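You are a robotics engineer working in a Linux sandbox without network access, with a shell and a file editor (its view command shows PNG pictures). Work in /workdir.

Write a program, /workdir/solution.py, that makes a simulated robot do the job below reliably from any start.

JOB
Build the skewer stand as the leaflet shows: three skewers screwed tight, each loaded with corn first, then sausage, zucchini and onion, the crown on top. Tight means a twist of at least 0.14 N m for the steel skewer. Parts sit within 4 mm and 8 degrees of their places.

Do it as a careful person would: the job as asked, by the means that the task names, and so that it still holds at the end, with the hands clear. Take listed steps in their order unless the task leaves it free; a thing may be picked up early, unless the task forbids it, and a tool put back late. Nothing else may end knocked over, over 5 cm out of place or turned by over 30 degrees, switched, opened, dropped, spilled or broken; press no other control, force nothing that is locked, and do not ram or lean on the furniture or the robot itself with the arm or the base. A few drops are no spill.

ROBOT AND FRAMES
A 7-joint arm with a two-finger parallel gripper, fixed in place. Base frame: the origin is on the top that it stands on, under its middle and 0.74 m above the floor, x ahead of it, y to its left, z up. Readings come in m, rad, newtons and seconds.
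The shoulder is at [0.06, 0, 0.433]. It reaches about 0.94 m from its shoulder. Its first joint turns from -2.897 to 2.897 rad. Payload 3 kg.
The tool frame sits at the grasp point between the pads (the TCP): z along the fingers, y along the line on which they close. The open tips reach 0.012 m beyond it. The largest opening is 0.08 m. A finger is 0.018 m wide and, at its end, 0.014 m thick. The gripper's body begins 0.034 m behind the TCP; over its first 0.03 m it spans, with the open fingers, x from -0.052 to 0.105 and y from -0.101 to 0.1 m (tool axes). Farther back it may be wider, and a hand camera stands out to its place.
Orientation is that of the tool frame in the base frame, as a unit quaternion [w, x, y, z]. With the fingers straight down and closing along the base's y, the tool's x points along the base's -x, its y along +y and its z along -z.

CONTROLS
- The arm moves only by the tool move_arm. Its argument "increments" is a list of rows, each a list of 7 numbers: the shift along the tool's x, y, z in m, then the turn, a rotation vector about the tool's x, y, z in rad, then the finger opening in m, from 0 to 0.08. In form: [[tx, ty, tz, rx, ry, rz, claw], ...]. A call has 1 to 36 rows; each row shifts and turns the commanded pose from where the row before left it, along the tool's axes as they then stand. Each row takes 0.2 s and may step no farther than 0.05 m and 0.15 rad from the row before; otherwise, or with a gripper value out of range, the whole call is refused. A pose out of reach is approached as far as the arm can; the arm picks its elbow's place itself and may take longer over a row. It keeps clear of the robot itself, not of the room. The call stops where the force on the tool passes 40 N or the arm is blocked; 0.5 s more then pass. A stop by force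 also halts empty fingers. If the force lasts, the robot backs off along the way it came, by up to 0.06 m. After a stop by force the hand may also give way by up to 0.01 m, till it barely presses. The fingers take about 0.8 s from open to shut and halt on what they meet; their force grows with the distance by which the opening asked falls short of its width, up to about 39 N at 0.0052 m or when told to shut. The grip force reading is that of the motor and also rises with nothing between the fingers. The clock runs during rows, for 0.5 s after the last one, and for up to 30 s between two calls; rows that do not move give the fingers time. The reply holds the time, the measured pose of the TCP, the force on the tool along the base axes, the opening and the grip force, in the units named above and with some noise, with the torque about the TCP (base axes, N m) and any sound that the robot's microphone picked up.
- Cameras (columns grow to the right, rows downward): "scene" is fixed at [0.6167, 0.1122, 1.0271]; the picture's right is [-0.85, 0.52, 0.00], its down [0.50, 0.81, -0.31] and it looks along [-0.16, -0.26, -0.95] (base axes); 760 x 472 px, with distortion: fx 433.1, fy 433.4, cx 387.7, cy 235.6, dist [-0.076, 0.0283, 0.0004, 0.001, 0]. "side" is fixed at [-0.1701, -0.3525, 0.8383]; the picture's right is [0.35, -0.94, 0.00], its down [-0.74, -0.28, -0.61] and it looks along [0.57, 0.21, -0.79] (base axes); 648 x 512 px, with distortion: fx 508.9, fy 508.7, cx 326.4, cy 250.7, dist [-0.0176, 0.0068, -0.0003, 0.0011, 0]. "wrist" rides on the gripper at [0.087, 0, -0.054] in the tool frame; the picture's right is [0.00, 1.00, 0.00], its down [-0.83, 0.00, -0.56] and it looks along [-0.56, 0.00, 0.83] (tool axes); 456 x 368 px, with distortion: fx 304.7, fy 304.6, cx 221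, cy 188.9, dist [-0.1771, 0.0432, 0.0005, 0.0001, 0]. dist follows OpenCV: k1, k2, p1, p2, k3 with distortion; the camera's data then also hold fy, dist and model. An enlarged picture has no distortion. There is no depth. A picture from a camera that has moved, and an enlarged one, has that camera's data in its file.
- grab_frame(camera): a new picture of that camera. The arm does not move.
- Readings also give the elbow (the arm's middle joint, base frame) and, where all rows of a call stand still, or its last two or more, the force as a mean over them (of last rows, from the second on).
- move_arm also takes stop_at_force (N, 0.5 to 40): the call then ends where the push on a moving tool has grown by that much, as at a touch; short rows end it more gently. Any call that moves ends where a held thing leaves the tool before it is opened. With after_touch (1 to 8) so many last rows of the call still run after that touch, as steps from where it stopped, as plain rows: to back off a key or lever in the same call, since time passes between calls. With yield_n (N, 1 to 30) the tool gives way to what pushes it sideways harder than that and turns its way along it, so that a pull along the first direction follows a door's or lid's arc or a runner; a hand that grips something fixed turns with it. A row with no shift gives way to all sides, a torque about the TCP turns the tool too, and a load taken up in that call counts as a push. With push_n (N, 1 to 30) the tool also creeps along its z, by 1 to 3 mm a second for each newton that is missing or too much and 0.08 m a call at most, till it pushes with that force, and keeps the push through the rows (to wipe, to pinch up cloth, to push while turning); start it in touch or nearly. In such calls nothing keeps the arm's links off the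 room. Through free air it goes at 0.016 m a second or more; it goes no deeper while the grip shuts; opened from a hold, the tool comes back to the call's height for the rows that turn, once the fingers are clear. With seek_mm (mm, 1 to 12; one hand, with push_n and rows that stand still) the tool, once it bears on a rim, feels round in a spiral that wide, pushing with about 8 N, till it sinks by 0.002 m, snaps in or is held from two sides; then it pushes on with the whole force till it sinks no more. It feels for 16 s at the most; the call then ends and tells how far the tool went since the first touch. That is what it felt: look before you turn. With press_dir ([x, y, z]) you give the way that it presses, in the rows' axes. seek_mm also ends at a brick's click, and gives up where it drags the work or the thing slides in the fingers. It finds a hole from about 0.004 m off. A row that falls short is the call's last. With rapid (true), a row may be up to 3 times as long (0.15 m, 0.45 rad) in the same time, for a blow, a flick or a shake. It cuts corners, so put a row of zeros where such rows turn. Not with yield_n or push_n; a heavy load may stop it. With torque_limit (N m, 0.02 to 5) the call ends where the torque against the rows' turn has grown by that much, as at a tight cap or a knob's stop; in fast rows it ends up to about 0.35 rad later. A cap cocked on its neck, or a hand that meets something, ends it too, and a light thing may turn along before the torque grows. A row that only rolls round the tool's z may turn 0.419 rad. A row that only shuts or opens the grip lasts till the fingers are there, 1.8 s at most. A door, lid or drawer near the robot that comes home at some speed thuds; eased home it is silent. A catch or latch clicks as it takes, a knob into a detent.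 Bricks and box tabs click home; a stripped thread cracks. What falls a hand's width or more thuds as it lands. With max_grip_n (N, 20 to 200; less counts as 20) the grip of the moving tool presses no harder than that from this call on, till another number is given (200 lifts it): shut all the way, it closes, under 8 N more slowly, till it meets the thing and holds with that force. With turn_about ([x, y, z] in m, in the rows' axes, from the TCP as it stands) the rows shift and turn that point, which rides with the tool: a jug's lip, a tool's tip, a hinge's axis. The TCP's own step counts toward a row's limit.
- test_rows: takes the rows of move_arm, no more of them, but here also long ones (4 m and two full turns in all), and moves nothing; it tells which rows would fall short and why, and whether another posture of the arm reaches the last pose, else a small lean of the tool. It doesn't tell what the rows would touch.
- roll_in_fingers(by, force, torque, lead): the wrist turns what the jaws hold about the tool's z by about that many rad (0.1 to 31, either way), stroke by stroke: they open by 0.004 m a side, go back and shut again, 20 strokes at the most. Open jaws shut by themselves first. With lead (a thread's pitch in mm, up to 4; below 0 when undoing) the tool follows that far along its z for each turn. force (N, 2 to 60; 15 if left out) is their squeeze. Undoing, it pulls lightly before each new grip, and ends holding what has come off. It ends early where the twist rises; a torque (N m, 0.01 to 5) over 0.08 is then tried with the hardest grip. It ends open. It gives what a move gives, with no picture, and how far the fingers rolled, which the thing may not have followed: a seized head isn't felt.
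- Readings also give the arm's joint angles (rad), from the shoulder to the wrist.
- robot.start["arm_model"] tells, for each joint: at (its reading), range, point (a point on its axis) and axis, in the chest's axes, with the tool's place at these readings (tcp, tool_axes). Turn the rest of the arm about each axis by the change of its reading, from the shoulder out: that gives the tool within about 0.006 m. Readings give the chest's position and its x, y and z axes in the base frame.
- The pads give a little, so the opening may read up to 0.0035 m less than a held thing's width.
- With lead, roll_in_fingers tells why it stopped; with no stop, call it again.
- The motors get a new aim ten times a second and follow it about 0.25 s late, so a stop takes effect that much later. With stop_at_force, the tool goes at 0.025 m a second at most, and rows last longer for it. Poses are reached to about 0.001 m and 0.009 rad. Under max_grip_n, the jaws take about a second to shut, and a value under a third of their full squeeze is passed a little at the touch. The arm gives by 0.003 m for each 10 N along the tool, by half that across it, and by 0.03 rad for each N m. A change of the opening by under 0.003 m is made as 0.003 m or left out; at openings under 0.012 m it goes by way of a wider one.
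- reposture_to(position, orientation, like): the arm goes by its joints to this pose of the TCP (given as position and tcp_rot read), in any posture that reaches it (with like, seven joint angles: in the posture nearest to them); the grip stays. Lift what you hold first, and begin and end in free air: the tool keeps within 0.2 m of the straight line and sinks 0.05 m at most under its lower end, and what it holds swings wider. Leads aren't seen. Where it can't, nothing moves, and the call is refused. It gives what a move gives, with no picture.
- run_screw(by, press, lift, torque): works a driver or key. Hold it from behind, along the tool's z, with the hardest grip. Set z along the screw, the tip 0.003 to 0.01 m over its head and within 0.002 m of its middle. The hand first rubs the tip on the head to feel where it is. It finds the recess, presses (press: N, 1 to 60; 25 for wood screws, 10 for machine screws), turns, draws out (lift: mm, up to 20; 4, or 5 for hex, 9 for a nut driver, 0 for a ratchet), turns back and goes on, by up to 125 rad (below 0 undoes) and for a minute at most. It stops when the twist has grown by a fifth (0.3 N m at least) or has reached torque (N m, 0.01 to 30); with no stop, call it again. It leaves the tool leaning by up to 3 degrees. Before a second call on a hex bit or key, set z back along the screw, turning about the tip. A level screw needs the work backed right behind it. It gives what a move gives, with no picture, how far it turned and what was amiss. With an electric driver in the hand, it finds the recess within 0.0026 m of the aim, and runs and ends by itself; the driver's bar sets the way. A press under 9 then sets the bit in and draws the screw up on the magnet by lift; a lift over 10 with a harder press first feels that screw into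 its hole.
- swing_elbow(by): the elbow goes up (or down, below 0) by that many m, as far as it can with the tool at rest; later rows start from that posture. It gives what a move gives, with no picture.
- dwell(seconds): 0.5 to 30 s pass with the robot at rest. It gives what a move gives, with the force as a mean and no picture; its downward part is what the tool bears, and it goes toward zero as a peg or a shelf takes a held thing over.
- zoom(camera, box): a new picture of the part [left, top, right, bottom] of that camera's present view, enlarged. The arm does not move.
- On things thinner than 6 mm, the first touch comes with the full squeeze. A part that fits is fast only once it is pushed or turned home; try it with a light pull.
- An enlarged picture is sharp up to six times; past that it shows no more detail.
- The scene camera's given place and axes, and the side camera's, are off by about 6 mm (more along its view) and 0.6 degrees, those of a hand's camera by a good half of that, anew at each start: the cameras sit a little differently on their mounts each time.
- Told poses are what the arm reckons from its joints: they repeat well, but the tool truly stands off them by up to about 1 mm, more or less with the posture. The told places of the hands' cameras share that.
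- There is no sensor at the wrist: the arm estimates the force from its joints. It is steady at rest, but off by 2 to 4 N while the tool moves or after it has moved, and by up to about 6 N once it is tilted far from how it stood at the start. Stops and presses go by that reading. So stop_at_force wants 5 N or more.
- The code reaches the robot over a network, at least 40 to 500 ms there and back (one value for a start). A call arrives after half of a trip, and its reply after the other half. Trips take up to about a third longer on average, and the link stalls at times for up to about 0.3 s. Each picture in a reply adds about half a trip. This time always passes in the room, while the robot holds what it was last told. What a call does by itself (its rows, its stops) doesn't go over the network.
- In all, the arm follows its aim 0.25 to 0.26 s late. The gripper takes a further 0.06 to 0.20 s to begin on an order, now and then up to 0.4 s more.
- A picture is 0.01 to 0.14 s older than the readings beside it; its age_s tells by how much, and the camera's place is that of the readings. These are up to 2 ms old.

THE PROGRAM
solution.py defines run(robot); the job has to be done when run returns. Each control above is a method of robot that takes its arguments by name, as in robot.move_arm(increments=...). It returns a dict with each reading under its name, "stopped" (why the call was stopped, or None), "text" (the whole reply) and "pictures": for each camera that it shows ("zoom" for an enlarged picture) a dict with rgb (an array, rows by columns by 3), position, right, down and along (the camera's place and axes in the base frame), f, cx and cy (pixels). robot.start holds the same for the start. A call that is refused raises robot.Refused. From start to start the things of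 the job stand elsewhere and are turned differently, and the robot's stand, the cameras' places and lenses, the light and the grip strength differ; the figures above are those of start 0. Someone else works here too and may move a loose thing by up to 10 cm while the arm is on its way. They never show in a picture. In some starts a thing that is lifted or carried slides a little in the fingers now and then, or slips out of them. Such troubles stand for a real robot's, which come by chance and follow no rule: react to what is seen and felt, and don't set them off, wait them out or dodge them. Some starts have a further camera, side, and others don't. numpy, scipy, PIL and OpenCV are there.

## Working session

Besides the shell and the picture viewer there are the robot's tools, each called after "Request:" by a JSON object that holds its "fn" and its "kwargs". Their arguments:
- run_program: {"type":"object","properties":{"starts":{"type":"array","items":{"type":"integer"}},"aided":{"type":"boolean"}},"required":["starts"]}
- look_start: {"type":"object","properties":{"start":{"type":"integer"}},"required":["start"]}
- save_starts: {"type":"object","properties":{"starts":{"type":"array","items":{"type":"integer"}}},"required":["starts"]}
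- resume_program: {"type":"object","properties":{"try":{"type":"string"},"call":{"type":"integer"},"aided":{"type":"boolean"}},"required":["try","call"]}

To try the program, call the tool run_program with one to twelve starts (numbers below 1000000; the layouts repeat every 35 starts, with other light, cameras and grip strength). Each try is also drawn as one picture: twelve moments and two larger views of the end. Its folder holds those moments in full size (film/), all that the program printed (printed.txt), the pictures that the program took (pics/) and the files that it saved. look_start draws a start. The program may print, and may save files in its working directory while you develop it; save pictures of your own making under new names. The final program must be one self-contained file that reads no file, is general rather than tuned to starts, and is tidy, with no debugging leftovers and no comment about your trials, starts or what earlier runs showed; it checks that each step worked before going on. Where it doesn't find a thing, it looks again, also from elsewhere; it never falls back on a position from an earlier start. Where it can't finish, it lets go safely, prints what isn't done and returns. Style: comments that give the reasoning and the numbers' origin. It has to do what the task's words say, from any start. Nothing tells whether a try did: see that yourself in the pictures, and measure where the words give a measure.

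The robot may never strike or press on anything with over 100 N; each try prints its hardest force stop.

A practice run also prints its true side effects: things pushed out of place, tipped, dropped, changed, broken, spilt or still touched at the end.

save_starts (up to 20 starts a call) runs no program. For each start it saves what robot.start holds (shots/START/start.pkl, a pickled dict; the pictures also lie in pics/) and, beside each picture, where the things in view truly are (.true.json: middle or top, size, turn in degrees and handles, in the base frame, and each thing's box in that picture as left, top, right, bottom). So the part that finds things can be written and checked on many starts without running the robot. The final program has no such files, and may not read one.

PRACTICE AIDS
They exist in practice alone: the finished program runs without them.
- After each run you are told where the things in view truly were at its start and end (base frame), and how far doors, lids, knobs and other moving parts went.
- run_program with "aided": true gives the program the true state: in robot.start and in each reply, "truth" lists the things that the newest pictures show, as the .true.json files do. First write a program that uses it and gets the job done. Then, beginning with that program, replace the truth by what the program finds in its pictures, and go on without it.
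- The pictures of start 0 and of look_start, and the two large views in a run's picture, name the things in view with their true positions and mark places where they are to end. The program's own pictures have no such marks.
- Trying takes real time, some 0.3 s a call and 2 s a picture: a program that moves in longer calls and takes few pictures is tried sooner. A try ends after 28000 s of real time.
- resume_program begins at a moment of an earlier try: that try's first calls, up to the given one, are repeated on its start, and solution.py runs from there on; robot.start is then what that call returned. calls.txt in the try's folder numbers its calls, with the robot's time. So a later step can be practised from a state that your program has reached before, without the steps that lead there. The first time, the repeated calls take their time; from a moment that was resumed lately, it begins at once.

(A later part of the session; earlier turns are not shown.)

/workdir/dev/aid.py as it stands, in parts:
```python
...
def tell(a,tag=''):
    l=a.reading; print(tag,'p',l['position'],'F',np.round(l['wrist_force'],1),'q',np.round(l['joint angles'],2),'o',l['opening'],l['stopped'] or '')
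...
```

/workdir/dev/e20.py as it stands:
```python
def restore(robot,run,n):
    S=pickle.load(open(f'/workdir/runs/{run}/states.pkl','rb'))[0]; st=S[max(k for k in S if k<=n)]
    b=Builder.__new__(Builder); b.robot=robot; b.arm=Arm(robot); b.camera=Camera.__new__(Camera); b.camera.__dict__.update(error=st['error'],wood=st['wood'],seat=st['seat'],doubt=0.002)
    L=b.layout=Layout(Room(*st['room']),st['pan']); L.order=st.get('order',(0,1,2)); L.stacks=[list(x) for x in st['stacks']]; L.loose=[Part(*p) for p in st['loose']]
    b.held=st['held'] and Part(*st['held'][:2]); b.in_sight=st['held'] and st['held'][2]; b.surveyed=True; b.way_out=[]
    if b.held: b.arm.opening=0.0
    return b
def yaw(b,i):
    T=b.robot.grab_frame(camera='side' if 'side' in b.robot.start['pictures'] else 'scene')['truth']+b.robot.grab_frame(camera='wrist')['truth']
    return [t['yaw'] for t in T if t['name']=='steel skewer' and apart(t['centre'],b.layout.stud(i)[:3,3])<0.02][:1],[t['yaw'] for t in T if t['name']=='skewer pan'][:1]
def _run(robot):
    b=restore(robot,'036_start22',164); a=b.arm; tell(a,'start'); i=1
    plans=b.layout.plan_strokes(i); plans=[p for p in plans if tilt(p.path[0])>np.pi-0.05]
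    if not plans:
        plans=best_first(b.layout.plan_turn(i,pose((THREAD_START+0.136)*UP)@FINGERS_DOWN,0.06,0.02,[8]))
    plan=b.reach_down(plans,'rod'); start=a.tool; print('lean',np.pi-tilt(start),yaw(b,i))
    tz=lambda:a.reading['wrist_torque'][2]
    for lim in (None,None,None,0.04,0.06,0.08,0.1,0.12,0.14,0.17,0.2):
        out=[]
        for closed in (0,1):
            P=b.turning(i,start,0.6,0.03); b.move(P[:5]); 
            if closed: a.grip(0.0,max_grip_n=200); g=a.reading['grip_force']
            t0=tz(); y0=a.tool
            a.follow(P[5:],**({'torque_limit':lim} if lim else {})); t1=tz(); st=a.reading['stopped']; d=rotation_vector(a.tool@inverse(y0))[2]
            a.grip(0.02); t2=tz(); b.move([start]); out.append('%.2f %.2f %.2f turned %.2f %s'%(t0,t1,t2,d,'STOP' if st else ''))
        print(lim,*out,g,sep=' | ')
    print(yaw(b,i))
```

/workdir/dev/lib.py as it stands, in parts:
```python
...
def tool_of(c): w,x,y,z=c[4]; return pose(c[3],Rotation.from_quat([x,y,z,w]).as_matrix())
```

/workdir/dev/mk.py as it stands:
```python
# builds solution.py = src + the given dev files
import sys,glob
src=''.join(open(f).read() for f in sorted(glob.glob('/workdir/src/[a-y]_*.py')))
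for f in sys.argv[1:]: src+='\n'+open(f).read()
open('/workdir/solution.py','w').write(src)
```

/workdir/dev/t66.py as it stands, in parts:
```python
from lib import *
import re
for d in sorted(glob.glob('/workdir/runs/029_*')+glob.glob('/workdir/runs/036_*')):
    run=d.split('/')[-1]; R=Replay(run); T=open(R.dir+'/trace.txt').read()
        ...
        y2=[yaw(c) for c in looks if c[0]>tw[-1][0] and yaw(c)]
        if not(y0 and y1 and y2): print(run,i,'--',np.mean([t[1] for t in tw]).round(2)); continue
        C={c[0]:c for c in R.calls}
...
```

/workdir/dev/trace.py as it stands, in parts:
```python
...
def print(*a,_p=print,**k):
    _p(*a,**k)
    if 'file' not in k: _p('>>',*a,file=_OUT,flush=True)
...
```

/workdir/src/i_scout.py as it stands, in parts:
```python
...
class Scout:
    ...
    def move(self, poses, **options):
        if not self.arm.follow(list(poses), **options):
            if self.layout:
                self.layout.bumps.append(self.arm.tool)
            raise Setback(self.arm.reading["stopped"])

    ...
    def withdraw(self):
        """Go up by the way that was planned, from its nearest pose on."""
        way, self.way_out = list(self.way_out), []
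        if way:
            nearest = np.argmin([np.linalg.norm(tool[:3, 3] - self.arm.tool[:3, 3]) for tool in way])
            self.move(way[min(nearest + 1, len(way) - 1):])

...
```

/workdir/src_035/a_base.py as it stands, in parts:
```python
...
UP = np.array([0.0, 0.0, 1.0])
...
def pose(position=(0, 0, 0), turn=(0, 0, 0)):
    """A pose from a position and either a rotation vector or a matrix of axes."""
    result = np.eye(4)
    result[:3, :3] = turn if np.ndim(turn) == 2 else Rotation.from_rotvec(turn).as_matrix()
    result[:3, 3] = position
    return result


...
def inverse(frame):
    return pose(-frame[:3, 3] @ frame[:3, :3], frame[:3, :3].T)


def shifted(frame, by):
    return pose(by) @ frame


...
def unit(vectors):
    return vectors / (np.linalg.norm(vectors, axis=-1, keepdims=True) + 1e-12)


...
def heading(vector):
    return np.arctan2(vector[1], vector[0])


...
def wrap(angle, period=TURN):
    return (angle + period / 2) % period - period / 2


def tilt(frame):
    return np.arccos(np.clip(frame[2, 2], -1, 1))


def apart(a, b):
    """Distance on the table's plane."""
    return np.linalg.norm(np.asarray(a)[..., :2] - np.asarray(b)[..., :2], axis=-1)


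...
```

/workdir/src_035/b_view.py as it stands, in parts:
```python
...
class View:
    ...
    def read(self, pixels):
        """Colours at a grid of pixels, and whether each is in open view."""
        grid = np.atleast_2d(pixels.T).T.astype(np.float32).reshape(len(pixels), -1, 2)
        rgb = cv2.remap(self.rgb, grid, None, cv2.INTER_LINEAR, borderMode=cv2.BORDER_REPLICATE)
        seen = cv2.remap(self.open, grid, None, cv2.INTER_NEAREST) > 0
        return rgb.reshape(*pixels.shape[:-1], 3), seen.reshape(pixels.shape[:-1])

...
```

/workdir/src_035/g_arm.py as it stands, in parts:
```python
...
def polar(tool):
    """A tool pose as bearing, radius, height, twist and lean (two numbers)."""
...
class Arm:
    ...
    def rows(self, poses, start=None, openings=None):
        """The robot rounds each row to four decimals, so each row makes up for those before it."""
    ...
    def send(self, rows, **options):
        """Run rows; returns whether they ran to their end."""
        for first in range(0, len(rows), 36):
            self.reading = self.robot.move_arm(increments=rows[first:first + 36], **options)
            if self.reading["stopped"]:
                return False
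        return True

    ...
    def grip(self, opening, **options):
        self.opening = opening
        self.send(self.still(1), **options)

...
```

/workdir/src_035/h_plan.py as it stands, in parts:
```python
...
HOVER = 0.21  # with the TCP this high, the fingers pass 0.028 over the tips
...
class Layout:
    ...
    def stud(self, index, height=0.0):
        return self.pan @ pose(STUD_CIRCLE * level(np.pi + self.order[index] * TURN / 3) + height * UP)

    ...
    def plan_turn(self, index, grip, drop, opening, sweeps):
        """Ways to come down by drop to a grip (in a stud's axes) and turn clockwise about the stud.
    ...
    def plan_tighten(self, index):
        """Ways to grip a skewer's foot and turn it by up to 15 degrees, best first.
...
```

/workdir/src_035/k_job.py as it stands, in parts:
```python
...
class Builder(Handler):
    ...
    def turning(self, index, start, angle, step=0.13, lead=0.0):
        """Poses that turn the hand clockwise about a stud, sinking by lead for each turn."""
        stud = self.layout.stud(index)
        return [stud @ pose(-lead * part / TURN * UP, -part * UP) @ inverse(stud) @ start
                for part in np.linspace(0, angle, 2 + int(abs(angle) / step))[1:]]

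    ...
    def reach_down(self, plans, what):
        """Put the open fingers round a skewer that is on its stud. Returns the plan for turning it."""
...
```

Request:
{"fn": "resume_program", "kwargs": {"try": "036_start22", "call": 164, "aided": true}}

```text
start 22: the program ran to its end; ended at 652 s after 106 calls; force stops 0; side effects: none; picture: runs/037_start22/film.png
truly, at the start (base frame, m): skewer pan middle [0.439, 0.007, 0.013], turned -130.0 degrees; corn wheel middle [0.478, 0.404, 0.014], turned -122.0 degrees; sausage slice middle [0.694, 0.21, 0.022], turned 169.0 degrees; zucchini slice middle [0.401, 0.254, 0.011], turned 136.0 degrees; onion slice middle [0.614, 0.398, 0.012], turned 101.0 degrees; corn wheel middle [0.725, 0.281, 0.014], turned 176.0 degrees; sausage slice middle [0.707, 0.055, 0.022], turned -175.0 degrees; zucchini slice middle [0.601, -0.041, 0.011], turned 72.0 degrees; onion slice middle [0.8, 0.214, 0.012], turned -116.0 degrees; corn wheel middle [0.322, 0.171, 0.014], turned -138.0 degrees; sausage slice middle [0.59, 0.284, 0.022], turned -170.0 degrees; zucchini slice middle [0.671, 0.108, 0.02], turned -34.0 degrees; onion slice middle [0.801, 0.093, 0.017], turned 59.0 degrees; skewer crown middle [0.299, -0.091, 0.017], turned -153.0 degrees; steel skewer middle [0.463, -0.164, 0.078], turned -151.0 degrees; steel skewer middle [0.371, -0.219, 0.078], turned -162.0 degrees
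truly, at the end (base frame, m): skewer pan middle [0.438, 0.007, 0.013], turned -131.0 degrees; corn wheel middle [0.478, 0.404, 0.014], turned -122.0 degrees; sausage slice middle [0.694, 0.21, 0.022], turned 169.0 degrees; zucchini slice middle [0.401, 0.254, 0.011], turned 136.0 degrees; onion slice middle [0.614, 0.398, 0.012], turned 101.0 degrees; corn wheel middle [0.725, 0.281, 0.014], turned 176.0 degrees; sausage slice middle [0.707, 0.055, 0.022], turned -175.0 degrees; zucchini slice middle [0.601, -0.041, 0.011], turned 72.0 degrees; onion slice middle [0.8, 0.214, 0.012], turned -116.0 degrees; corn wheel middle [0.322, 0.171, 0.014], turned -138.0 degrees; sausage slice middle [0.59, 0.284, 0.022], turned -170.0 degrees; zucchini slice middle [0.671, 0.108, 0.02], turned -34.0 degrees; onion slice middle [0.801, 0.093, 0.017], turned 59.0 degrees; skewer crown middle [0.299, -0.091, 0.017], turned -153.0 degrees; steel skewer middle [0.463, -0.164, 0.078], turned -151.0 degrees; steel skewer middle [0.479, -0.028, 0.092], turned -68.0 degrees
start p [0.446, -0.0006, 0.2102] F [ 0.6 -1.3 -0.5] q [-0.09  0.01  0.08  2.78 -0.    0.35 -1.6 ] o 0.0196 
lean 0.0 ([-69.0], [-131.0])
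None | -0.03 -0.04 -0.04 turned -0.46  | -0.11 -0.06 -0.10 turned -0.45  | 25.8
None | -0.05 -0.02 -0.02 turned -0.46  | -0.06 -0.06 -0.07 turned -0.46  | 25.8
None | -0.08 -0.14 -0.15 turned -0.46  | -0.12 -0.12 -0.15 turned -0.46  | 26.1
0.04 | -0.08 0.02 0.02 turned -0.07 STOP | -0.06 -0.07 -0.06 turned -0.00 STOP | 26.3
0.06 | -0.06 -0.09 -0.08 turned -0.45  | -0.08 -0.15 -0.17 turned -0.45  | 26.6
0.08 | -0.01 -0.07 -0.08 turned -0.46  | -0.12 -0.08 -0.07 turned -0.02 STOP | 25.9
0.1 | 0.02 -0.07 -0.08 turned -0.45  | 0.01 -0.04 -0.09 turned -0.46  | 26.3
0.12 | -0.02 0.12 0.12 turned -0.46 STOP | -0.06 -0.06 -0.01 turned -0.20 STOP | 26.0
0.14 | -0.08 -0.12 -0.12 turned -0.45  | -0.02 0.04 0.06 turned -0.42 STOP | 25.8
0.17 | -0.01 -0.13 -0.13 turned -0.45  | -0.03 -0.07 -0.09 turned -0.46  | 26.0
0.2 | -0.11 -0.06 -0.06 turned -0.47  | -0.05 0.03 -0.03 turned -0.46  | 26.0
([-68.0], [-131.0])
```

```bash
cd /workdir && python3 - <<'E'
s=open('/workdir/dev/e20.py').read()
s=s[:s.index('def yaw')]+'''def yaw(b,i):
    T=b.robot.grab_frame(camera='scene')['truth']
    s=[t['yaw'] for t in T if t['name']=='steel skewer' and apart(t['centre'],b.layout.stud(i)[:3,3])<0.02]
    if not s: T=T+b.robot.grab_frame(camera='wrist')['truth']; s=[t['yaw'] for t in T if t['name']=='steel skewer' and apart(t['centre'],b.layout.stud(i)[:3,3])<0.02]
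    p=[t for t in T if t['name']=='skewer pan'][0]
    return (40-(s[0]-p['yaw']) if s else None),p['centre'][:2],p['yaw']
def gripat(side,roll,lean,h,x,z):
    turn = Rotation.align_vectors([UP, (1, 0, 0)], [unit(np.array([lean, roll * side, -1])), (1, 0, 0)],weights=[np.inf, 1])[0].as_matrix()
    return pose(h * UP, turn) @ pose((-x, 0, -z))
def _run(robot):
    b=restore(robot,'036_start22',164); a=b.arm; tell(a,'start'); i=1
    plan=b.reach_down(b.layout.plan_tighten(i),'foot'); stud=b.layout.stud(i)
    side=int(np.sign(plan.path[0][2,1])); Y=inverse(stud)@plan.path[0]@inverse(gripat(side,0.14,0.62,0.025,0.003,0.009)); print('side',side,Y[:3,3],yaw(b,i))
    def stroke(start,ang,step=0.03,**k):
        a.grip(0.0,max_grip_n=200); o,g=a.reading['opening'],a.reading['grip_force']
        P=b.turning(i,start,ang,step); a.send(a.rows(P),**k); t=a.reading['wrist_torque'][2]; a.grip(0.04); t-=a.reading['wrist_torque'][2]; b.move([start]); return '%.2f'%t,o,g
    base=(0.14,0.62,0.025,0.003,0.009); loose=b.turning(i,stud@Y@gripat(side,*base),0.26)[-1]
    for v,step in ((base,0.03),((0.14,0.62,0.025,0.0,0.009),0.03),((0.14,0.62,0.025,-0.003,0.009),0.03),((0.14,0.62,0.023,0.0,0.009),0.03),((0.14,0.62,0.027,0.0,0.009),0.03),((0.10,0.62,0.025,0.0,0.009),0.03),(base,0.13),(base,0.01)):
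        start=stud@Y@gripat(side,*v); b.move([start],stop_at_force=10)
        r=[stroke(start,0.26,step) for _ in range(3)]
        print(v,step,yaw(b,i),[x[0] for x in r],r[-1][1:])
        L=b.turning(i,start,0.26)[-1]; b.move([L]); stroke(L,-0.26); stroke(L,-0.15); b.move([start]); print('      loosened',yaw(b,i))
'''
open('/workdir/dev/e20.py','w').write(s)
E
python3 dev/mk.py dev/trace.py dev/aid.py dev/e20.py
```

```text
(no output)
```

Request:
{"fn": "resume_program", "kwargs": {"try": "036_start22", "call": 164, "aided": true}}

```text
start 22: the program ran to its end; ended at 770 s after 204 calls; force stops 0; side effects: none; picture: runs/038_start22/film.png
truly, at the start (base frame, m): skewer pan middle [0.439, 0.007, 0.013], turned -130.0 degrees; corn wheel middle [0.478, 0.404, 0.014], turned -122.0 degrees; sausage slice middle [0.694, 0.21, 0.022], turned 169.0 degrees; zucchini slice middle [0.401, 0.254, 0.011], turned 136.0 degrees; onion slice middle [0.614, 0.398, 0.012], turned 101.0 degrees; corn wheel middle [0.725, 0.281, 0.014], turned 176.0 degrees; sausage slice middle [0.707, 0.055, 0.022], turned -175.0 degrees; zucchini slice middle [0.601, -0.041, 0.011], turned 72.0 degrees; onion slice middle [0.8, 0.214, 0.012], turned -116.0 degrees; corn wheel middle [0.322, 0.171, 0.014], turned -138.0 degrees; sausage slice middle [0.59, 0.284, 0.022], turned -170.0 degrees; zucchini slice middle [0.671, 0.108, 0.02], turned -34.0 degrees; onion slice middle [0.801, 0.093, 0.017], turned 59.0 degrees; skewer crown middle [0.299, -0.091, 0.017], turned -153.0 degrees; steel skewer middle [0.463, -0.164, 0.078], turned -151.0 degrees; steel skewer middle [0.371, -0.219, 0.078], turned -162.0 degrees
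truly, at the end (base frame, m): skewer pan middle [0.439, 0.006, 0.013], turned -131.0 degrees; corn wheel middle [0.478, 0.404, 0.014], turned -122.0 degrees; sausage slice middle [0.694, 0.21, 0.022], turned 169.0 degrees; zucchini slice middle [0.401, 0.254, 0.011], turned 136.0 degrees; onion slice middle [0.614, 0.398, 0.012], turned 101.0 degrees; corn wheel middle [0.725, 0.281, 0.014], turned 176.0 degrees; sausage slice middle [0.707, 0.055, 0.022], turned -175.0 degrees; zucchini slice middle [0.601, -0.041, 0.011], turned 72.0 degrees; onion slice middle [0.8, 0.214, 0.012], turned -116.0 degrees; corn wheel middle [0.322, 0.171, 0.014], turned -138.0 degrees; sausage slice middle [0.59, 0.284, 0.022], turned -170.0 degrees; zucchini slice middle [0.671, 0.108, 0.02], turned -34.0 degrees; onion slice middle [0.801, 0.093, 0.017], turned 59.0 degrees; skewer crown middle [0.299, -0.091, 0.017], turned -153.0 degrees; steel skewer middle [0.463, -0.164, 0.078], turned -151.0 degrees; steel skewer middle [0.479, -0.029, 0.092], turned -54.0 degrees
start p [0.446, -0.0006, 0.2102] F [ 0.6 -1.3 -0.5] q [-0.09  0.01  0.08  2.78 -0.    0.35 -1.6 ] o 0.0196 
side -1 [-0.  0. -0.] (-22.0, [0.438, 0.006], -131.0)
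(0.14, 0.62, 0.025, 0.003, 0.009) 0.03 (-13.0, [0.438, 0.006], -131.0) ['0.17', '0.17', '0.21'] (0.0284, 25.6)
      loosened (-37.0, [0.438, 0.006], -131.0)
(0.14, 0.62, 0.025, 0.0, 0.009) 0.03 (-14.0, [0.438, 0.006], -131.0) ['0.13', '0.19', '0.20'] (0.0284, 25.8)
      loosened (-36.0, [0.438, 0.006], -131.0)
(0.14, 0.62, 0.025, -0.003, 0.009) 0.03 (-13.0, [0.438, 0.006], -131.0) ['0.04', '0.18', '0.18'] (0.0284, 26.0)
      loosened (-35.0, [0.438, 0.006], -131.0)
(0.14, 0.62, 0.023, 0.0, 0.009) 0.03 (-13.0, [0.438, 0.006], -131.0) ['0.14', '0.23', '0.20'] (0.0284, 25.7)
      loosened (-36.0, [0.438, 0.006], -131.0)
(0.14, 0.62, 0.027, 0.0, 0.009) 0.03 (-14.0, [0.438, 0.006], -131.0) ['0.07', '0.17', '0.20'] (0.0284, 26.0)
      loosened (-37.0, [0.438, 0.006], -131.0)
(0.1, 0.62, 0.025, 0.0, 0.009) 0.03 (-13.0, [0.438, 0.006], -131.0) ['0.08', '0.18', '0.23'] (0.028, 25.0)
      loosened (-36.0, [0.438, 0.006], -131.0)
(0.14, 0.62, 0.025, 0.003, 0.009) 0.13 (-13.0, [0.439, 0.006], -131.0) ['0.11', '0.23', '0.24'] (0.028, 25.7)
      loosened (-36.0, [0.439, 0.006], -131.0)
(0.14, 0.62, 0.025, 0.003, 0.009) 0.01 (-14.0, [0.439, 0.006], -131.0) ['0.10', '0.22', '0.15'] (0.0284, 25.8)
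      loosened (-37.0, [0.439, 0.006], -131.0)
```

```bash
cd /workdir/dev && python3 - <<'E'
s=open('t66.py').read()
s=s.replace("""'lean %.2f'%(np.pi-tilt(tool_of(C[n0]))),'z0 %.4f'%float(re.findall(r'sink off.* z (\\S+)',T[:a])[-1]))""","""'side %+d'%np.sign(tool_of(C[tw[0][0]])[2,1]),'twist %.0f'%np.degrees(polar(tool_of(C[tw[0][0]]))[3]),'in pan %.0f'%np.degrees(wrap(heading(tool_of(C[tw[0][0]])[:3,0])-heading(stud-b.layout.pan[:3,3]))),'F',[np.round(np.linalg.norm(np.subtract(C[t[0]-2][6],C[t[0]-1][6])[:2]),0) for t in tw],'o',[C[t[0]-2][8] for t in tw])""")
s=s.replace("if not(y0 and y1 and y2): print(run,i,'--',np.mean([t[1] for t in tw]).round(2)); continue","if not(y0 and y1 and y2): continue")
s=s.replace("import re","import re\nnp.set_printoptions(legacy='1.25')")
open('t66.py','w').write(s)
E
OMP_NUM_THREADS=1 python3 t66.py; grep -h "grip" /workdir/runs/036_start25/calls.txt | head -3; ls /workdir/runs/036_start25
```

```text
029_start1 0 rod  -18 foot    0 last    0 felt 0.17 side -1 twist 37 in pan -9 F [5.0, 7.0, 13.0, 10.0] o [0.0278, 0.028, 0.0286, 0.0288]
029_start1 1 rod  -18 foot    0 last    1 felt 0.40 side -1 twist 7 in pan -159 F [5.0, 11.0, 15.0, 16.0] o [0.0278, 0.0278, 0.0278, 0.0283]
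029_start12 0 rod  -22 foot    0 last   -1 felt 0.27 side -1 twist 17 in pan -7 F [4.0, 2.0, 6.0, 8.0] o [0.0282, 0.0278, 0.0278, 0.0278]
029_start12 1 rod  -23 foot   -6 last   -7 felt 0.27 side +1 twist -46 in pan 172 F [0.0, 2.0, 3.0, 5.0] o [0.0278, 0.0278, 0.0278, 0.0278]
029_start13 0 rod  -20 foot   -2 last   -2 felt 0.15 side -1 twist 23 in pan -8 F [5.0, 10.0, 14.0, 11.0] o [0.0279, 0.0276, 0.0279, 0.0285]
029_start13 1 rod  -22 foot   -6 last   -1 felt 0.11 side -1 twist -4 in pan -159 F [4.0, 7.0, 7.0, 8.0] o [0.0279, 0.0279, 0.0279, 0.0285]
029_start14 1 rod  -18 foot   -3 last   -2 felt 0.27 side -1 twist -32 in pan -158 F [5.0, 10.0, 14.0, 17.0] o [0.0276, 0.0276, 0.0276, 0.028]
029_start14 2 rod  -18 foot    1 last    1 felt 0.27 side +1 twist 46 in pan 173 F [0.0, 3.0, 5.0, 7.0] o [0.0276, 0.0276, 0.0273, 0.0276]
029_start15 0 rod   -1 foot   16 last   16 felt 0.36 side -1 twist 17 in pan -24 F [6.0, 11.0, 11.0, 9.0] o [0.028, 0.028, 0.028, 0.028]
029_start5 1 rod  -20 foot    1 last    0 felt 0.24 side +1 twist 53 in pan -60 F [6.0, 9.0, 18.0, 16.0] o [0.028, 0.028, 0.0283, 0.0291]
029_start5 2 rod  -22 foot    0 last    0 felt 0.30 side +1 twist 35 in pan 173 F [4.0, 9.0, 9.0, 9.0] o [0.028, 0.028, 0.028, 0.0286]
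029_start6 0 rod  -17 foot    0 last   -1 felt 0.38 side -1 twist 37 in pan -10 F [2.0, 6.0, 5.0, 7.0] o [0.0279, 0.0279, 0.0281, 0.0284]
029_start6 1 rod  -17 foot    0 last   -1 felt 0.15 side +1 twist -29 in pan 172 F [4.0, 3.0, 5.0, 8.0] o [0.0275, 0.0277, 0.0277, 0.0279]
029_start9 0 rod   -6 foot    7 last    7 felt 0.18 side -1 twist 27 in pan -9 F [6.0, 10.0, 9.0, 12.0] o [0.0277, 0.0277, 0.0281, 0.0281]
029_start9 2 rod  -21 foot    0 last    0 felt 0.18 side +1 twist 69 in pan 172 F [3.0, 3.0, 4.0, 4.0] o [0.0281, 0.0277, 0.0277, 0.0277]
036_start16 0 rod  -20 foot  -10 last  -10 felt 0.26 side -1 twist 23 in pan -9 F [6.0, 6.0, 7.0, 4.0] o [0.0277, 0.0277, 0.0279, 0.0279]
036_start16 2 rod  -21 foot    0 last    0 felt 0.32 side +1 twist 70 in pan 172 F [0.0, 3.0, 4.0, 5.0] o [0.0281, 0.0277, 0.0277, 0.0279]
036_start17 1 rod  -23 foot    0 last    1 felt 0.29 side -1 twist -9 in pan -157 F [1.0, 5.0, 5.0, 5.0] o [0.0282, 0.0278, 0.0278, 0.0278]
036_start17 2 rod  -22 foot    0 last    0 felt 0.18 side +1 twist 67 in pan 173 F [2.0, 1.0, 4.0, 4.0] o [0.0278, 0.0278, 0.0278, 0.0277]
036_start18 1 rod  -22 foot   -2 last   -2 felt 0.22 side -1 twist -12 in pan -159 F [5.0, 6.0, 6.0, 4.0] o [0.0281, 0.0279, 0.0279, 0.0279]
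036_start18 2 rod  -22 foot   -9 last  -10 felt 0.22 side -1 twist 82 in pan -172 F [5.0, 6.0, 5.0, 5.0] o [0.0281, 0.0281, 0.0281, 0.0281]
036_start20 1 rod   -2 foot   17 last   17 felt 0.42 side -1 twist -8 in pan -158 F [3.0, 2.0, 2.0, 6.0] o [0.0279, 0.0277, 0.0279, 0.0277]
036_start20 2 rod  -18 foot    0 last    0 felt 0.19 side +1 twist 66 in pan 172 F [9.0, 12.0, 14.0, 8.0] o [0.0277, 0.0277, 0.0279, 0.0277]
036_start21 0 rod  -22 foot    0 last    0 felt 0.30 side -1 twist 24 in pan -7 F [2.0, 6.0, 9.0, 8.0] o [0.028, 0.0278, 0.0276, 0.0278]
036_start21 2 rod   -7 foot   15 last   15 felt 0.15 side +1 twist 71 in pan 174 F [1.0, 2.0, 0.0, 0.0] o [0.028, 0.028, 0.028, 0.028]
036_start22 1 rod  -22 foot  -12 last  -10 felt 0.12 side -1 twist -13 in pan -159 F [4.0, 4.0, 5.0, 6.0] o [0.0276, 0.0276, 0.028, 0.0276]
036_start23 1 rod  -20 foot    0 last    0 felt 0.40 side +1 twist -43 in pan 173 F [5.0, 11.0, 9.0, 9.0] o [0.0281, 0.0275, 0.0278, 0.0278]
036_start23 2 rod  -18 foot    0 last    0 felt 0.17 side +1 twist 66 in pan 172 F [6.0, 16.0, 12.0, 12.0] o [0.0278, 0.0278, 0.0278, 0.0278]
036_start25 1 rod  -16 foot    1 last    1 felt 0.34 side +1 twist -70 in pan 165 F [3.0, 3.0, 3.0, 3.0] o [0.0279, 0.0279, 0.0279, 0.0279]
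036_start25 2 rod  -15 foot    1 last    1 felt 0.31 side +1 twist 45 in pan 172 F [9.0, 13.0, 8.0, 7.0] o [0.0279, 0.0276, 0.0276, 0.0276]
calls.txt
film
film.png
pics
printed.txt
solution.py
states.pkl
trace.txt
```

```bash
cd /workdir && python3 - <<'E'
s=open('/workdir/dev/e20.py').read()
s=s[:s.index('def _run')]+'''def _run(robot):
    b=restore(robot,'036_start22',164); a=b.arm; i=1; stud=b.layout.stud(i)
    def stroke(start,ang,step=0.03,off=(0,0,0),**k):
        a.grip(0.0,max_grip_n=200); o,g=a.reading['opening'],a.reading['grip_force']
        d=np.array([unit(start[:3,0]*[1,1,0]),unit(start[:3,1]*[1,1,0]),UP]).T@off
        P=[shifted(p,d) for p in [start]+b.turning(i,start,ang,step)]; a.send(a.rows(P),**k); t=a.reading['wrist_torque'][2]; F=np.array(a.reading['wrist_force']); a.grip(0.04); t-=a.reading['wrist_torque'][2]; F-=a.reading['wrist_force']; b.move([start]); return '%.2f'%t,o,g,F.round(0)
    for plan in b.layout.plan_tighten(i):
        side=int(np.sign(plan.path[0][2,1])); b.reach_down([plan],'foot'); start=plan.path[0]; print('side',side,'gap',plan.gap,'twist',np.degrees(polar(start)[3]),yaw(b,i))
        V=[(0.03,(0,0,0),{}),(0.03,(0,0.002,0),{}),(0.03,(0,-0.002,0),{}),(0.03,(0.002,0,0),{}),(0.03,(-0.002,0,0),{}),(0.3,(0,0,0),dict(rapid=True))]
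        for step,off,k in V:
            r=[stroke(start,0.26,step,off,**k) for _ in range(3)]
            print(step,off,yaw(b,i),[x[0] for x in r],r[-1][1:])
            L=b.turning(i,start,0.26)[-1]; b.move([L]); stroke(L,-0.26); stroke(L,-0.1); b.move([start]); print('      loosened',yaw(b,i)[0])
        b.withdraw()
'''
open('/workdir/dev/e20.py','w').write(s)
E
python3 dev/mk.py dev/trace.py dev/aid.py dev/e20.py
```

```text
(no output)
```

Request:
{"fn": "resume_program", "kwargs": {"try": "036_start22", "call": 164, "aided": true}}

```text
start 22: the program ran to its end; ended at 910 s after 298 calls; force stops 0; side effects: none; picture: runs/039_start22/film.png
truly, at the start (base frame, m): skewer pan middle [0.439, 0.007, 0.013], turned -130.0 degrees; corn wheel middle [0.478, 0.404, 0.014], turned -122.0 degrees; sausage slice middle [0.694, 0.21, 0.022], turned 169.0 degrees; zucchini slice middle [0.401, 0.254, 0.011], turned 136.0 degrees; onion slice middle [0.614, 0.398, 0.012], turned 101.0 degrees; corn wheel middle [0.725, 0.281, 0.014], turned 176.0 degrees; sausage slice middle [0.707, 0.055, 0.022], turned -175.0 degrees; zucchini slice middle [0.601, -0.041, 0.011], turned 72.0 degrees; onion slice middle [0.8, 0.214, 0.012], turned -116.0 degrees; corn wheel middle [0.322, 0.171, 0.014], turned -138.0 degrees; sausage slice middle [0.59, 0.284, 0.022], turned -170.0 degrees; zucchini slice middle [0.671, 0.108, 0.02], turned -34.0 degrees; onion slice middle [0.801, 0.093, 0.017], turned 59.0 degrees; skewer crown middle [0.299, -0.091, 0.017], turned -153.0 degrees; steel skewer middle [0.463, -0.164, 0.078], turned -151.0 degrees; steel skewer middle [0.371, -0.219, 0.078], turned -162.0 degrees
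truly, at the end (base frame, m): skewer pan middle [0.439, 0.007, 0.013], turned -131.0 degrees; corn wheel middle [0.478, 0.404, 0.014], turned -122.0 degrees; sausage slice middle [0.694, 0.21, 0.022], turned 169.0 degrees; zucchini slice middle [0.401, 0.254, 0.011], turned 136.0 degrees; onion slice middle [0.614, 0.398, 0.012], turned 101.0 degrees; corn wheel middle [0.725, 0.281, 0.014], turned 176.0 degrees; sausage slice middle [0.707, 0.055, 0.022], turned -175.0 degrees; zucchini slice middle [0.601, -0.041, 0.011], turned 72.0 degrees; onion slice middle [0.8, 0.214, 0.012], turned -116.0 degrees; corn wheel middle [0.322, 0.171, 0.014], turned -138.0 degrees; sausage slice middle [0.59, 0.284, 0.022], turned -170.0 degrees; zucchini slice middle [0.671, 0.108, 0.02], turned -34.0 degrees; onion slice middle [0.801, 0.093, 0.017], turned 59.0 degrees; skewer crown middle [0.299, -0.091, 0.017], turned -153.0 degrees; steel skewer middle [0.463, -0.164, 0.078], turned -151.0 degrees; steel skewer middle [0.479, -0.028, 0.092], turned -91.0 degrees
side -1 gap 0.013682185408743792 twist -11.942123136505533 (-22.0, [0.438, 0.006], -131.0)
0.03 (0, 0, 0) (-13.0, [0.438, 0.006], -131.0) ['0.17', '0.25', '0.18'] (0.0284, 26.2, array([ 0., -8.,  1.]))
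      loosened -33.0
0.03 (0, 0.002, 0) (-13.0, [0.439, 0.008], -130.0) ['0.16', '0.22', '0.24'] (0.0284, 25.8, array([ 0., -8.,  2.]))
      loosened -31.0
0.03 (0, -0.002, 0) (-14.0, [0.438, 0.006], -131.0) ['0.06', '0.13', '0.04'] (0.0284, 25.8, array([5., 7., 0.]))
      loosened -32.0
0.03 (0.002, 0, 0) (-13.0, [0.438, 0.007], -131.0) ['0.12', '0.16', '0.12'] (0.0284, 26.0, array([ 2., -4.,  0.]))
      loosened -33.0
0.03 (-0.002, 0, 0) (-14.0, [0.438, 0.006], -131.0) ['0.08', '0.17', '0.20'] (0.0284, 26.3, array([-1., -6.,  0.]))
      loosened -33.0
0.3 (0, 0, 0) (-13.0, [0.438, 0.006], -131.0) ['0.09', '0.06', '0.21'] (0.0284, 26.1, array([ 0., -8., -0.]))
      loosened -34.0
side 1 gap 0.010941176220421699 twist -8.747384408699778 (-34.0, [0.438, 0.006], -131.0)
0.03 (0, 0, 0) (-8.0, [0.438, 0.006], -131.0) ['0.05', '0.18', '0.13'] (0.028, 25.7, array([-0., -3., -0.]))
      loosened -8.0
0.03 (0, 0.002, 0) (0.0, [0.438, 0.007], -131.0) ['0.21', '0.24', '0.33'] (0.028, 25.5, array([ -0., -12.,  -0.]))
      loosened 0.0
0.03 (0, -0.002, 0) (1.0, [0.438, 0.006], -131.0) ['0.12', '0.09', '0.09'] (0.028, 25.9, array([ 3., 11.,  4.]))
      loosened 0.0
0.03 (0.002, 0, 0) (1.0, [0.438, 0.006], -131.0) ['0.19', '0.21', '0.13'] (0.028, 25.1, array([ 2., -5.,  0.]))
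      loosened 0.0
0.03 (-0.002, 0, 0) (0.0, [0.439, 0.007], -131.0) ['0.26', '0.26', '0.23'] (0.028, 26.3, array([-0., -4., -0.]))
      loosened 0.0
0.3 (0, 0, 0) (0.0, [0.439, 0.007], -131.0) ['0.16', '0.12', '0.08'] (0.028, 25.4, array([1., 3., 1.]))
      loosened 0.0
```

```bash
cd /workdir && python3 - <<'E'
s=open('/workdir/dev/e20.py').read()
s=s[:s.index('def _run')]+'''def _run(robot):
    b=restore(robot,'036_start22',164); a=b.arm; i=1; stud=b.layout.stud(i)
    def stroke(start,ang,step=0.03,off=(0,0,0),n=200,**k):
        a.grip(0.0,max_grip_n=n); o,g=a.reading['opening'],a.reading['grip_force']
        d=np.array([unit(start[:3,0]*[1,1,0]),unit(start[:3,1]*[1,1,0]),UP]).T@off
        P=[shifted(p,d) for p in [start]+b.turning(i,start,ang,step)]; a.send(a.rows(P),**k); a.grip(0.04); b.move([start]); return g
    base=(0.14,0.62,0.025,0.003,0.009)
    def plan(side,v): return b.layout.plan_turn(i,gripat(side,*v),HOVER-0.025,0.04,[2])[0]
    def loosen():
        p=plan(-1,base); b.reach_down([p],'foot'); L=b.turning(i,p.path[0],0.26)[-1]; b.move([L])
        for _ in range(4):
            y=yaw(b,i)[0]
            if y<-20: break
            stroke(L,-min(0.26,np.radians(y+24)))
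        b.move([p.path[0]]); b.withdraw()
    for side,v,off,step in VARIANTS:
        loosen(); p=plan(side,v)
        if p.gap<0.003: print(side,v,'gap',p.gap); continue
        b.reach_down([p],'foot'); Y=[yaw(b,i)[0]]
        for _ in range(4): g=stroke(p.path[0],0.26,step,off,20); Y.append(yaw(b,i)[0])
        print(side,v,off,step,'gap %.0f'%(p.gap*1e3),Y,g); b.withdraw()
B=(0.14,0.62,0.025,0.003,0.009); Z=(0,0,0)
VARIANTS=[(-1,B,Z,0.03),(1,B,Z,0.03),(1,B,(0,0.002,0),0.03),(1,B,(0,-0.002,0),0.03),(1,(0.25,0.62,0.025,0.003,0.009),Z,0.03),(1,(0.14,0.8,0.025,0.003,0.009),Z,0.03),(1,(0.14,0.62,0.025,-0.002,0.009),Z,0.03),(1,(0.14,0.62,0.025,0.006,0.009),Z,0.03)]
'''
open('/workdir/dev/e20.py','w').write(s)
E
python3 dev/mk.py dev/trace.py dev/aid.py dev/e20.py
```

```text
(no output)
```

Request:
{"fn": "resume_program", "kwargs": {"try": "036_start22", "call": 164, "aided": true}}

```text
start 22: the program ran to its end; ended at 994 s after 296 calls; force stops 0; side effects: none; picture: runs/040_start22/film.png
truly, at the start (base frame, m): skewer pan middle [0.439, 0.007, 0.013], turned -130.0 degrees; corn wheel middle [0.478, 0.404, 0.014], turned -122.0 degrees; sausage slice middle [0.694, 0.21, 0.022], turned 169.0 degrees; zucchini slice middle [0.401, 0.254, 0.011], turned 136.0 degrees; onion slice middle [0.614, 0.398, 0.012], turned 101.0 degrees; corn wheel middle [0.725, 0.281, 0.014], turned 176.0 degrees; sausage slice middle [0.707, 0.055, 0.022], turned -175.0 degrees; zucchini slice middle [0.601, -0.041, 0.011], turned 72.0 degrees; onion slice middle [0.8, 0.214, 0.012], turned -116.0 degrees; corn wheel middle [0.322, 0.171, 0.014], turned -138.0 degrees; sausage slice middle [0.59, 0.284, 0.022], turned -170.0 degrees; zucchini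 slice middle [0.671, 0.108, 0.02], turned -34.0 degrees; onion slice middle [0.801, 0.093, 0.017], turned 59.0 degrees; skewer crown middle [0.299, -0.091, 0.017], turned -153.0 degrees; steel skewer middle [0.463, -0.164, 0.078], turned -151.0 degrees; steel skewer middle [0.371, -0.219, 0.078], turned -162.0 degrees
truly, at the end (base frame, m): skewer pan middle [0.438, 0.007, 0.013], turned -131.0 degrees; corn wheel middle [0.478, 0.404, 0.014], turned -122.0 degrees; sausage slice middle [0.694, 0.21, 0.022], turned 169.0 degrees; zucchini slice middle [0.401, 0.254, 0.011], turned 136.0 degrees; onion slice middle [0.614, 0.398, 0.012], turned 101.0 degrees; corn wheel middle [0.725, 0.281, 0.014], turned 176.0 degrees; sausage slice middle [0.707, 0.055, 0.022], turned -175.0 degrees; zucchini slice middle [0.601, -0.041, 0.011], turned 72.0 degrees; onion slice middle [0.8, 0.214, 0.012], turned -116.0 degrees; corn wheel middle [0.322, 0.171, 0.014], turned -138.0 degrees; sausage slice middle [0.59, 0.284, 0.022], turned -170.0 degrees; zucchini slice middle [0.671, 0.108, 0.02], turned -34.0 degrees; onion slice middle [0.801, 0.093, 0.017], turned 59.0 degrees; skewer crown middle [0.299, -0.091, 0.017], turned -153.0 degrees; steel skewer middle [0.463, -0.164, 0.078], turned -151.0 degrees; steel skewer middle [0.478, -0.028, 0.092], turned -73.0 degrees
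-1 (0.14, 0.62, 0.025, 0.003, 0.009) (0, 0, 0) 0.03 gap 14 [-22.0, -16.0, -15.0, -15.0, -15.0] 18.3
1 (0.14, 0.62, 0.025, 0.003, 0.009) (0, 0, 0) 0.03 gap 11 [-23.0, -19.0, -16.0, -14.0, -13.0] 17.8
1 (0.14, 0.62, 0.025, 0.003, 0.009) (0, 0.002, 0) 0.03 gap 11 [-24.0, -20.0, -17.0, -15.0, -13.0] 17.8
1 (0.14, 0.62, 0.025, 0.003, 0.009) (0, -0.002, 0) 0.03 gap 11 [-23.0, -19.0, -18.0, -19.0, -19.0] 17.5
1 (0.25, 0.62, 0.025, 0.003, 0.009) (0, 0, 0) 0.03 gap 7 [-21.0, -16.0, -16.0, -16.0, -16.0] 17.5
1 (0.14, 0.8, 0.025, 0.003, 0.009) (0, 0, 0) 0.03 gap 9 [-22.0, -14.0, -10.0, -10.0, -10.0] 17.4
1 (0.14, 0.62, 0.025, -0.002, 0.009) (0, 0, 0) 0.03 gap 13 [-23.0, -15.0, -11.0, -10.0, -10.0] 17.1
1 (0.14, 0.62, 0.025, 0.006, 0.009) (0, 0, 0) 0.03 gap 9 [-23.0, -19.0, -18.0, -18.0, -18.0] 18.1
```

```bash
cd /workdir && python3 - <<'E'
s=open('/workdir/dev/e20.py').read()
s=s[:s.index('VARIANTS=[')]+'''VARIANTS=[(s,(0.14,lean,h,x,z),Z,0.03) for s,lean,h,x,z in (
(1,0.62,0.025,-0.005,0.009),(1,0.62,0.025,-0.008,0.009),(1,0.8,0.025,-0.001,0.009),(1,0.8,0.025,-0.004,0.009),(1,1.0,0.025,-0.002,0.009),
(1,0.62,0.027,-0.002,0.006),(1,0.62,0.027,-0.002,0.009),(1,0.62,0.023,-0.002,0.009),
(-1,0.62,0.025,-0.005,0.009),(-1,0.62,0.025,-0.008,0.009),(-1,0.62,0.025,0.006,0.009),(-1,0.8,0.025,0.0,0.009))]
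'''
open('/workdir/dev/e20.py','w').write(s)
E
python3 dev/mk.py dev/trace.py dev/aid.py dev/e20.py
```

```text
(no output)
```

Request:
{"fn": "resume_program", "kwargs": {"try": "036_start22", "call": 164, "aided": true}}

```text
start 22: the program ran to its end; ended at 536 s after 47 calls; force stops 0; side effects: sk rod1 is still touched; picture: runs/041_start22/film.png
truly, at the start (base frame, m): skewer pan middle [0.439, 0.007, 0.013], turned -130.0 degrees; corn wheel middle [0.478, 0.404, 0.014], turned -122.0 degrees; sausage slice middle [0.694, 0.21, 0.022], turned 169.0 degrees; zucchini slice middle [0.401, 0.254, 0.011], turned 136.0 degrees; onion slice middle [0.614, 0.398, 0.012], turned 101.0 degrees; corn wheel middle [0.725, 0.281, 0.014], turned 176.0 degrees; sausage slice middle [0.707, 0.055, 0.022], turned -175.0 degrees; zucchini slice middle [0.601, -0.041, 0.011], turned 72.0 degrees; onion slice middle [0.8, 0.214, 0.012], turned -116.0 degrees; corn wheel middle [0.322, 0.171, 0.014], turned -138.0 degrees; sausage slice middle [0.59, 0.284, 0.022], turned -170.0 degrees; zucchini slice middle [0.671, 0.108, 0.02], turned -34.0 degrees; onion slice middle [0.801, 0.093, 0.017], turned 59.0 degrees; skewer crown middle [0.299, -0.091, 0.017], turned -153.0 degrees; steel skewer middle [0.463, -0.164, 0.078], turned -151.0 degrees; steel skewer middle [0.371, -0.219, 0.078], turned -162.0 degrees
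truly, at the end (base frame, m): skewer pan middle [0.438, 0.007, 0.013], turned -131.0 degrees; corn wheel middle [0.478, 0.404, 0.014], turned -122.0 degrees; sausage slice middle [0.694, 0.21, 0.022], turned 169.0 degrees; zucchini slice middle [0.401, 0.254, 0.011], turned 136.0 degrees; onion slice middle [0.614, 0.398, 0.012], turned 101.0 degrees; corn wheel middle [0.725, 0.281, 0.014], turned 176.0 degrees; sausage slice middle [0.707, 0.055, 0.022], turned -175.0 degrees; zucchini slice middle [0.601, -0.041, 0.011], turned 72.0 degrees; onion slice middle [0.8, 0.214, 0.012], turned -116.0 degrees; corn wheel middle [0.322, 0.171, 0.014], turned -138.0 degrees; sausage slice middle [0.59, 0.284, 0.022], turned -170.0 degrees; zucchini slice middle [0.671, 0.108, 0.02], turned -34.0 degrees; onion slice middle [0.801, 0.093, 0.017], turned 59.0 degrees; skewer crown middle [0.299, -0.091, 0.017], turned -153.0 degrees; steel skewer middle [0.463, -0.164, 0.078], turned -151.0 degrees; steel skewer middle [0.479, -0.028, 0.092], turned -67.0 degrees
1 (0.14, 0.62, 0.025, -0.005, 0.009) (0, 0, 0) 0.03 gap 13 [-22.0, -11.0, -10.0, -9.0, -9.0] 17.8
Traceback (most recent call last):
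  File "solution.py", line 1953, in run
    try: _run(spy)
         ~~~~^^^^^
  File "solution.py", line 2023, in _run
    b.reach_down([p],'foot'); Y=[yaw(b,i)[0]]
    ~~~~~~~~~~~~^^^^^^^^^^^^
  File "solution.py", line 1792, in reach_down
    self.move(plan.path[::-1], stop_at_force=TOUCH + 2)
    ~~~~~~~~~^^^^^^^^^^^^^^^^^^^^^^^^^^^^^^^^^^^^^^^^^^
  File "solution.py", line 1325, in move
    raise Setback(self.arm.reading["stopped"])
<run_path>.Setback: stopped in row 7: the force on the tool changed by as much as was asked; the commanded pose now lies on the row's line, as far along as the tool got
```

```bash
cd /workdir && python3 - <<'E'
s=open('/workdir/dev/e20.py').read()
s=s[:s.index('VARIANTS=[')]+'''VARIANTS=[(s,(r,lean,h,x,z),Z,0.03) for s,r,lean,h,x,z in (
(1,0.14,0.8,0.025,-0.001,0.009),(1,0.14,0.8,0.025,-0.004,0.009),(1,0.14,1.0,0.025,-0.002,0.009),(1,0.14,1.0,0.025,-0.006,0.009),
(1,0.14,0.8,0.025,-0.001,0.006),(1,0.14,0.8,0.028,-0.001,0.009),(1,0.14,0.8,0.022,-0.002,0.009),(1,0.2,0.8,0.025,-0.002,0.009),
(-1,0.14,0.8,0.025,-0.002,0.009),(-1,0.14,1.0,0.025,-0.004,0.009))]
'''
s=s.replace("b.reach_down([p],'foot'); Y=[yaw(b,i)[0]]","""try: b.reach_down([p],'foot')
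        except Setback as e: print(side,v,'touch',a.reading['position']); b.withdraw(); continue
        Y=[yaw(b,i)[0]]""")
open('/workdir/dev/e20.py','w').write(s)
E
python3 dev/mk.py dev/trace.py dev/aid.py dev/e20.py
```

```text
(no output)
```

Request:
{"fn": "resume_program", "kwargs": {"try": "036_start22", "call": 164, "aided": true}}

```text
start 22: the program ran to its end; ended at 1108 s after 339 calls; force stops 0; side effects: none; picture: runs/042_start22/film.png
truly, at the start (base frame, m): skewer pan middle [0.439, 0.007, 0.013], turned -130.0 degrees; corn wheel middle [0.478, 0.404, 0.014], turned -122.0 degrees; sausage slice middle [0.694, 0.21, 0.022], turned 169.0 degrees; zucchini slice middle [0.401, 0.254, 0.011], turned 136.0 degrees; onion slice middle [0.614, 0.398, 0.012], turned 101.0 degrees; corn wheel middle [0.725, 0.281, 0.014], turned 176.0 degrees; sausage slice middle [0.707, 0.055, 0.022], turned -175.0 degrees; zucchini slice middle [0.601, -0.041, 0.011], turned 72.0 degrees; onion slice middle [0.8, 0.214, 0.012], turned -116.0 degrees; corn wheel middle [0.322, 0.171, 0.014], turned -138.0 degrees; sausage slice middle [0.59, 0.284, 0.022], turned -170.0 degrees; zucchini slice middle [0.671, 0.108, 0.02], turned -34.0 degrees; onion slice middle [0.801, 0.093, 0.017], turned 59.0 degrees; skewer crown middle [0.299, -0.091, 0.017], turned -153.0 degrees; steel skewer middle [0.463, -0.164, 0.078], turned -151.0 degrees; steel skewer middle [0.371, -0.219, 0.078], turned -162.0 degrees
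truly, at the end (base frame, m): skewer pan middle [0.438, 0.007, 0.013], turned -131.0 degrees; corn wheel middle [0.478, 0.404, 0.014], turned -122.0 degrees; sausage slice middle [0.694, 0.21, 0.022], turned 169.0 degrees; zucchini slice middle [0.401, 0.254, 0.011], turned 136.0 degrees; onion slice middle [0.614, 0.398, 0.012], turned 101.0 degrees; corn wheel middle [0.725, 0.281, 0.014], turned 176.0 degrees; sausage slice middle [0.707, 0.055, 0.022], turned -175.0 degrees; zucchini slice middle [0.601, -0.041, 0.011], turned 72.0 degrees; onion slice middle [0.8, 0.214, 0.012], turned -116.0 degrees; corn wheel middle [0.322, 0.171, 0.014], turned -138.0 degrees; sausage slice middle [0.59, 0.284, 0.022], turned -170.0 degrees; zucchini slice middle [0.671, 0.108, 0.02], turned -34.0 degrees; onion slice middle [0.801, 0.093, 0.017], turned 59.0 degrees; skewer crown middle [0.299, -0.091, 0.017], turned -153.0 degrees; steel skewer middle [0.463, -0.164, 0.078], turned -151.0 degrees; steel skewer middle [0.479, -0.028, 0.092], turned -76.0 degrees
1 (0.14, 0.8, 0.025, -0.001, 0.009) (0, 0, 0) 0.03 gap 11 [-22.0, -14.0, -10.0, -10.0, -9.0] 17.6
1 (0.14, 0.8, 0.025, -0.004, 0.009) (0, 0, 0) 0.03 gap 13 [-24.0, -14.0, -10.0, -9.0, -9.0] 17.8
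1 (0.14, 1.0, 0.025, -0.002, 0.009) touch [0.4822, -0.029, 0.0511]
1 (0.14, 1.0, 0.025, -0.006, 0.009) (0, 0, 0) 0.03 gap 9 [-23.0, -16.0, -15.0, -14.0, -14.0] 18.2
1 (0.14, 0.8, 0.025, -0.001, 0.006) (0, 0, 0) 0.03 gap 8 [-24.0, -18.0, -17.0, -16.0, -16.0] 17.8
1 (0.14, 0.8, 0.028, -0.001, 0.009) (0, 0, 0) 0.03 gap 10 [-23.0, -20.0, -19.0, -19.0, -18.0] 17.4
1 (0.14, 0.8, 0.022, -0.002, 0.009) (0, 0, 0) 0.03 gap 8 [-21.0, -13.0, -13.0, -13.0, -12.0] 17.6
1 (0.2, 0.8, 0.025, -0.002, 0.009) (0, 0, 0) 0.03 gap 9 [-25.0, -13.0, -13.0, -12.0, -12.0] 17.5
-1 (0.14, 0.8, 0.025, -0.002, 0.009) (0, 0, 0) 0.03 gap 12 [-23.0, -20.0, -20.0, -15.0, -15.0] 17.3
-1 (0.14, 1.0, 0.025, -0.004, 0.009) (0, 0, 0) 0.03 gap 11 [-23.0, -17.0, -16.0, -16.0, -15.0] 17.2
```

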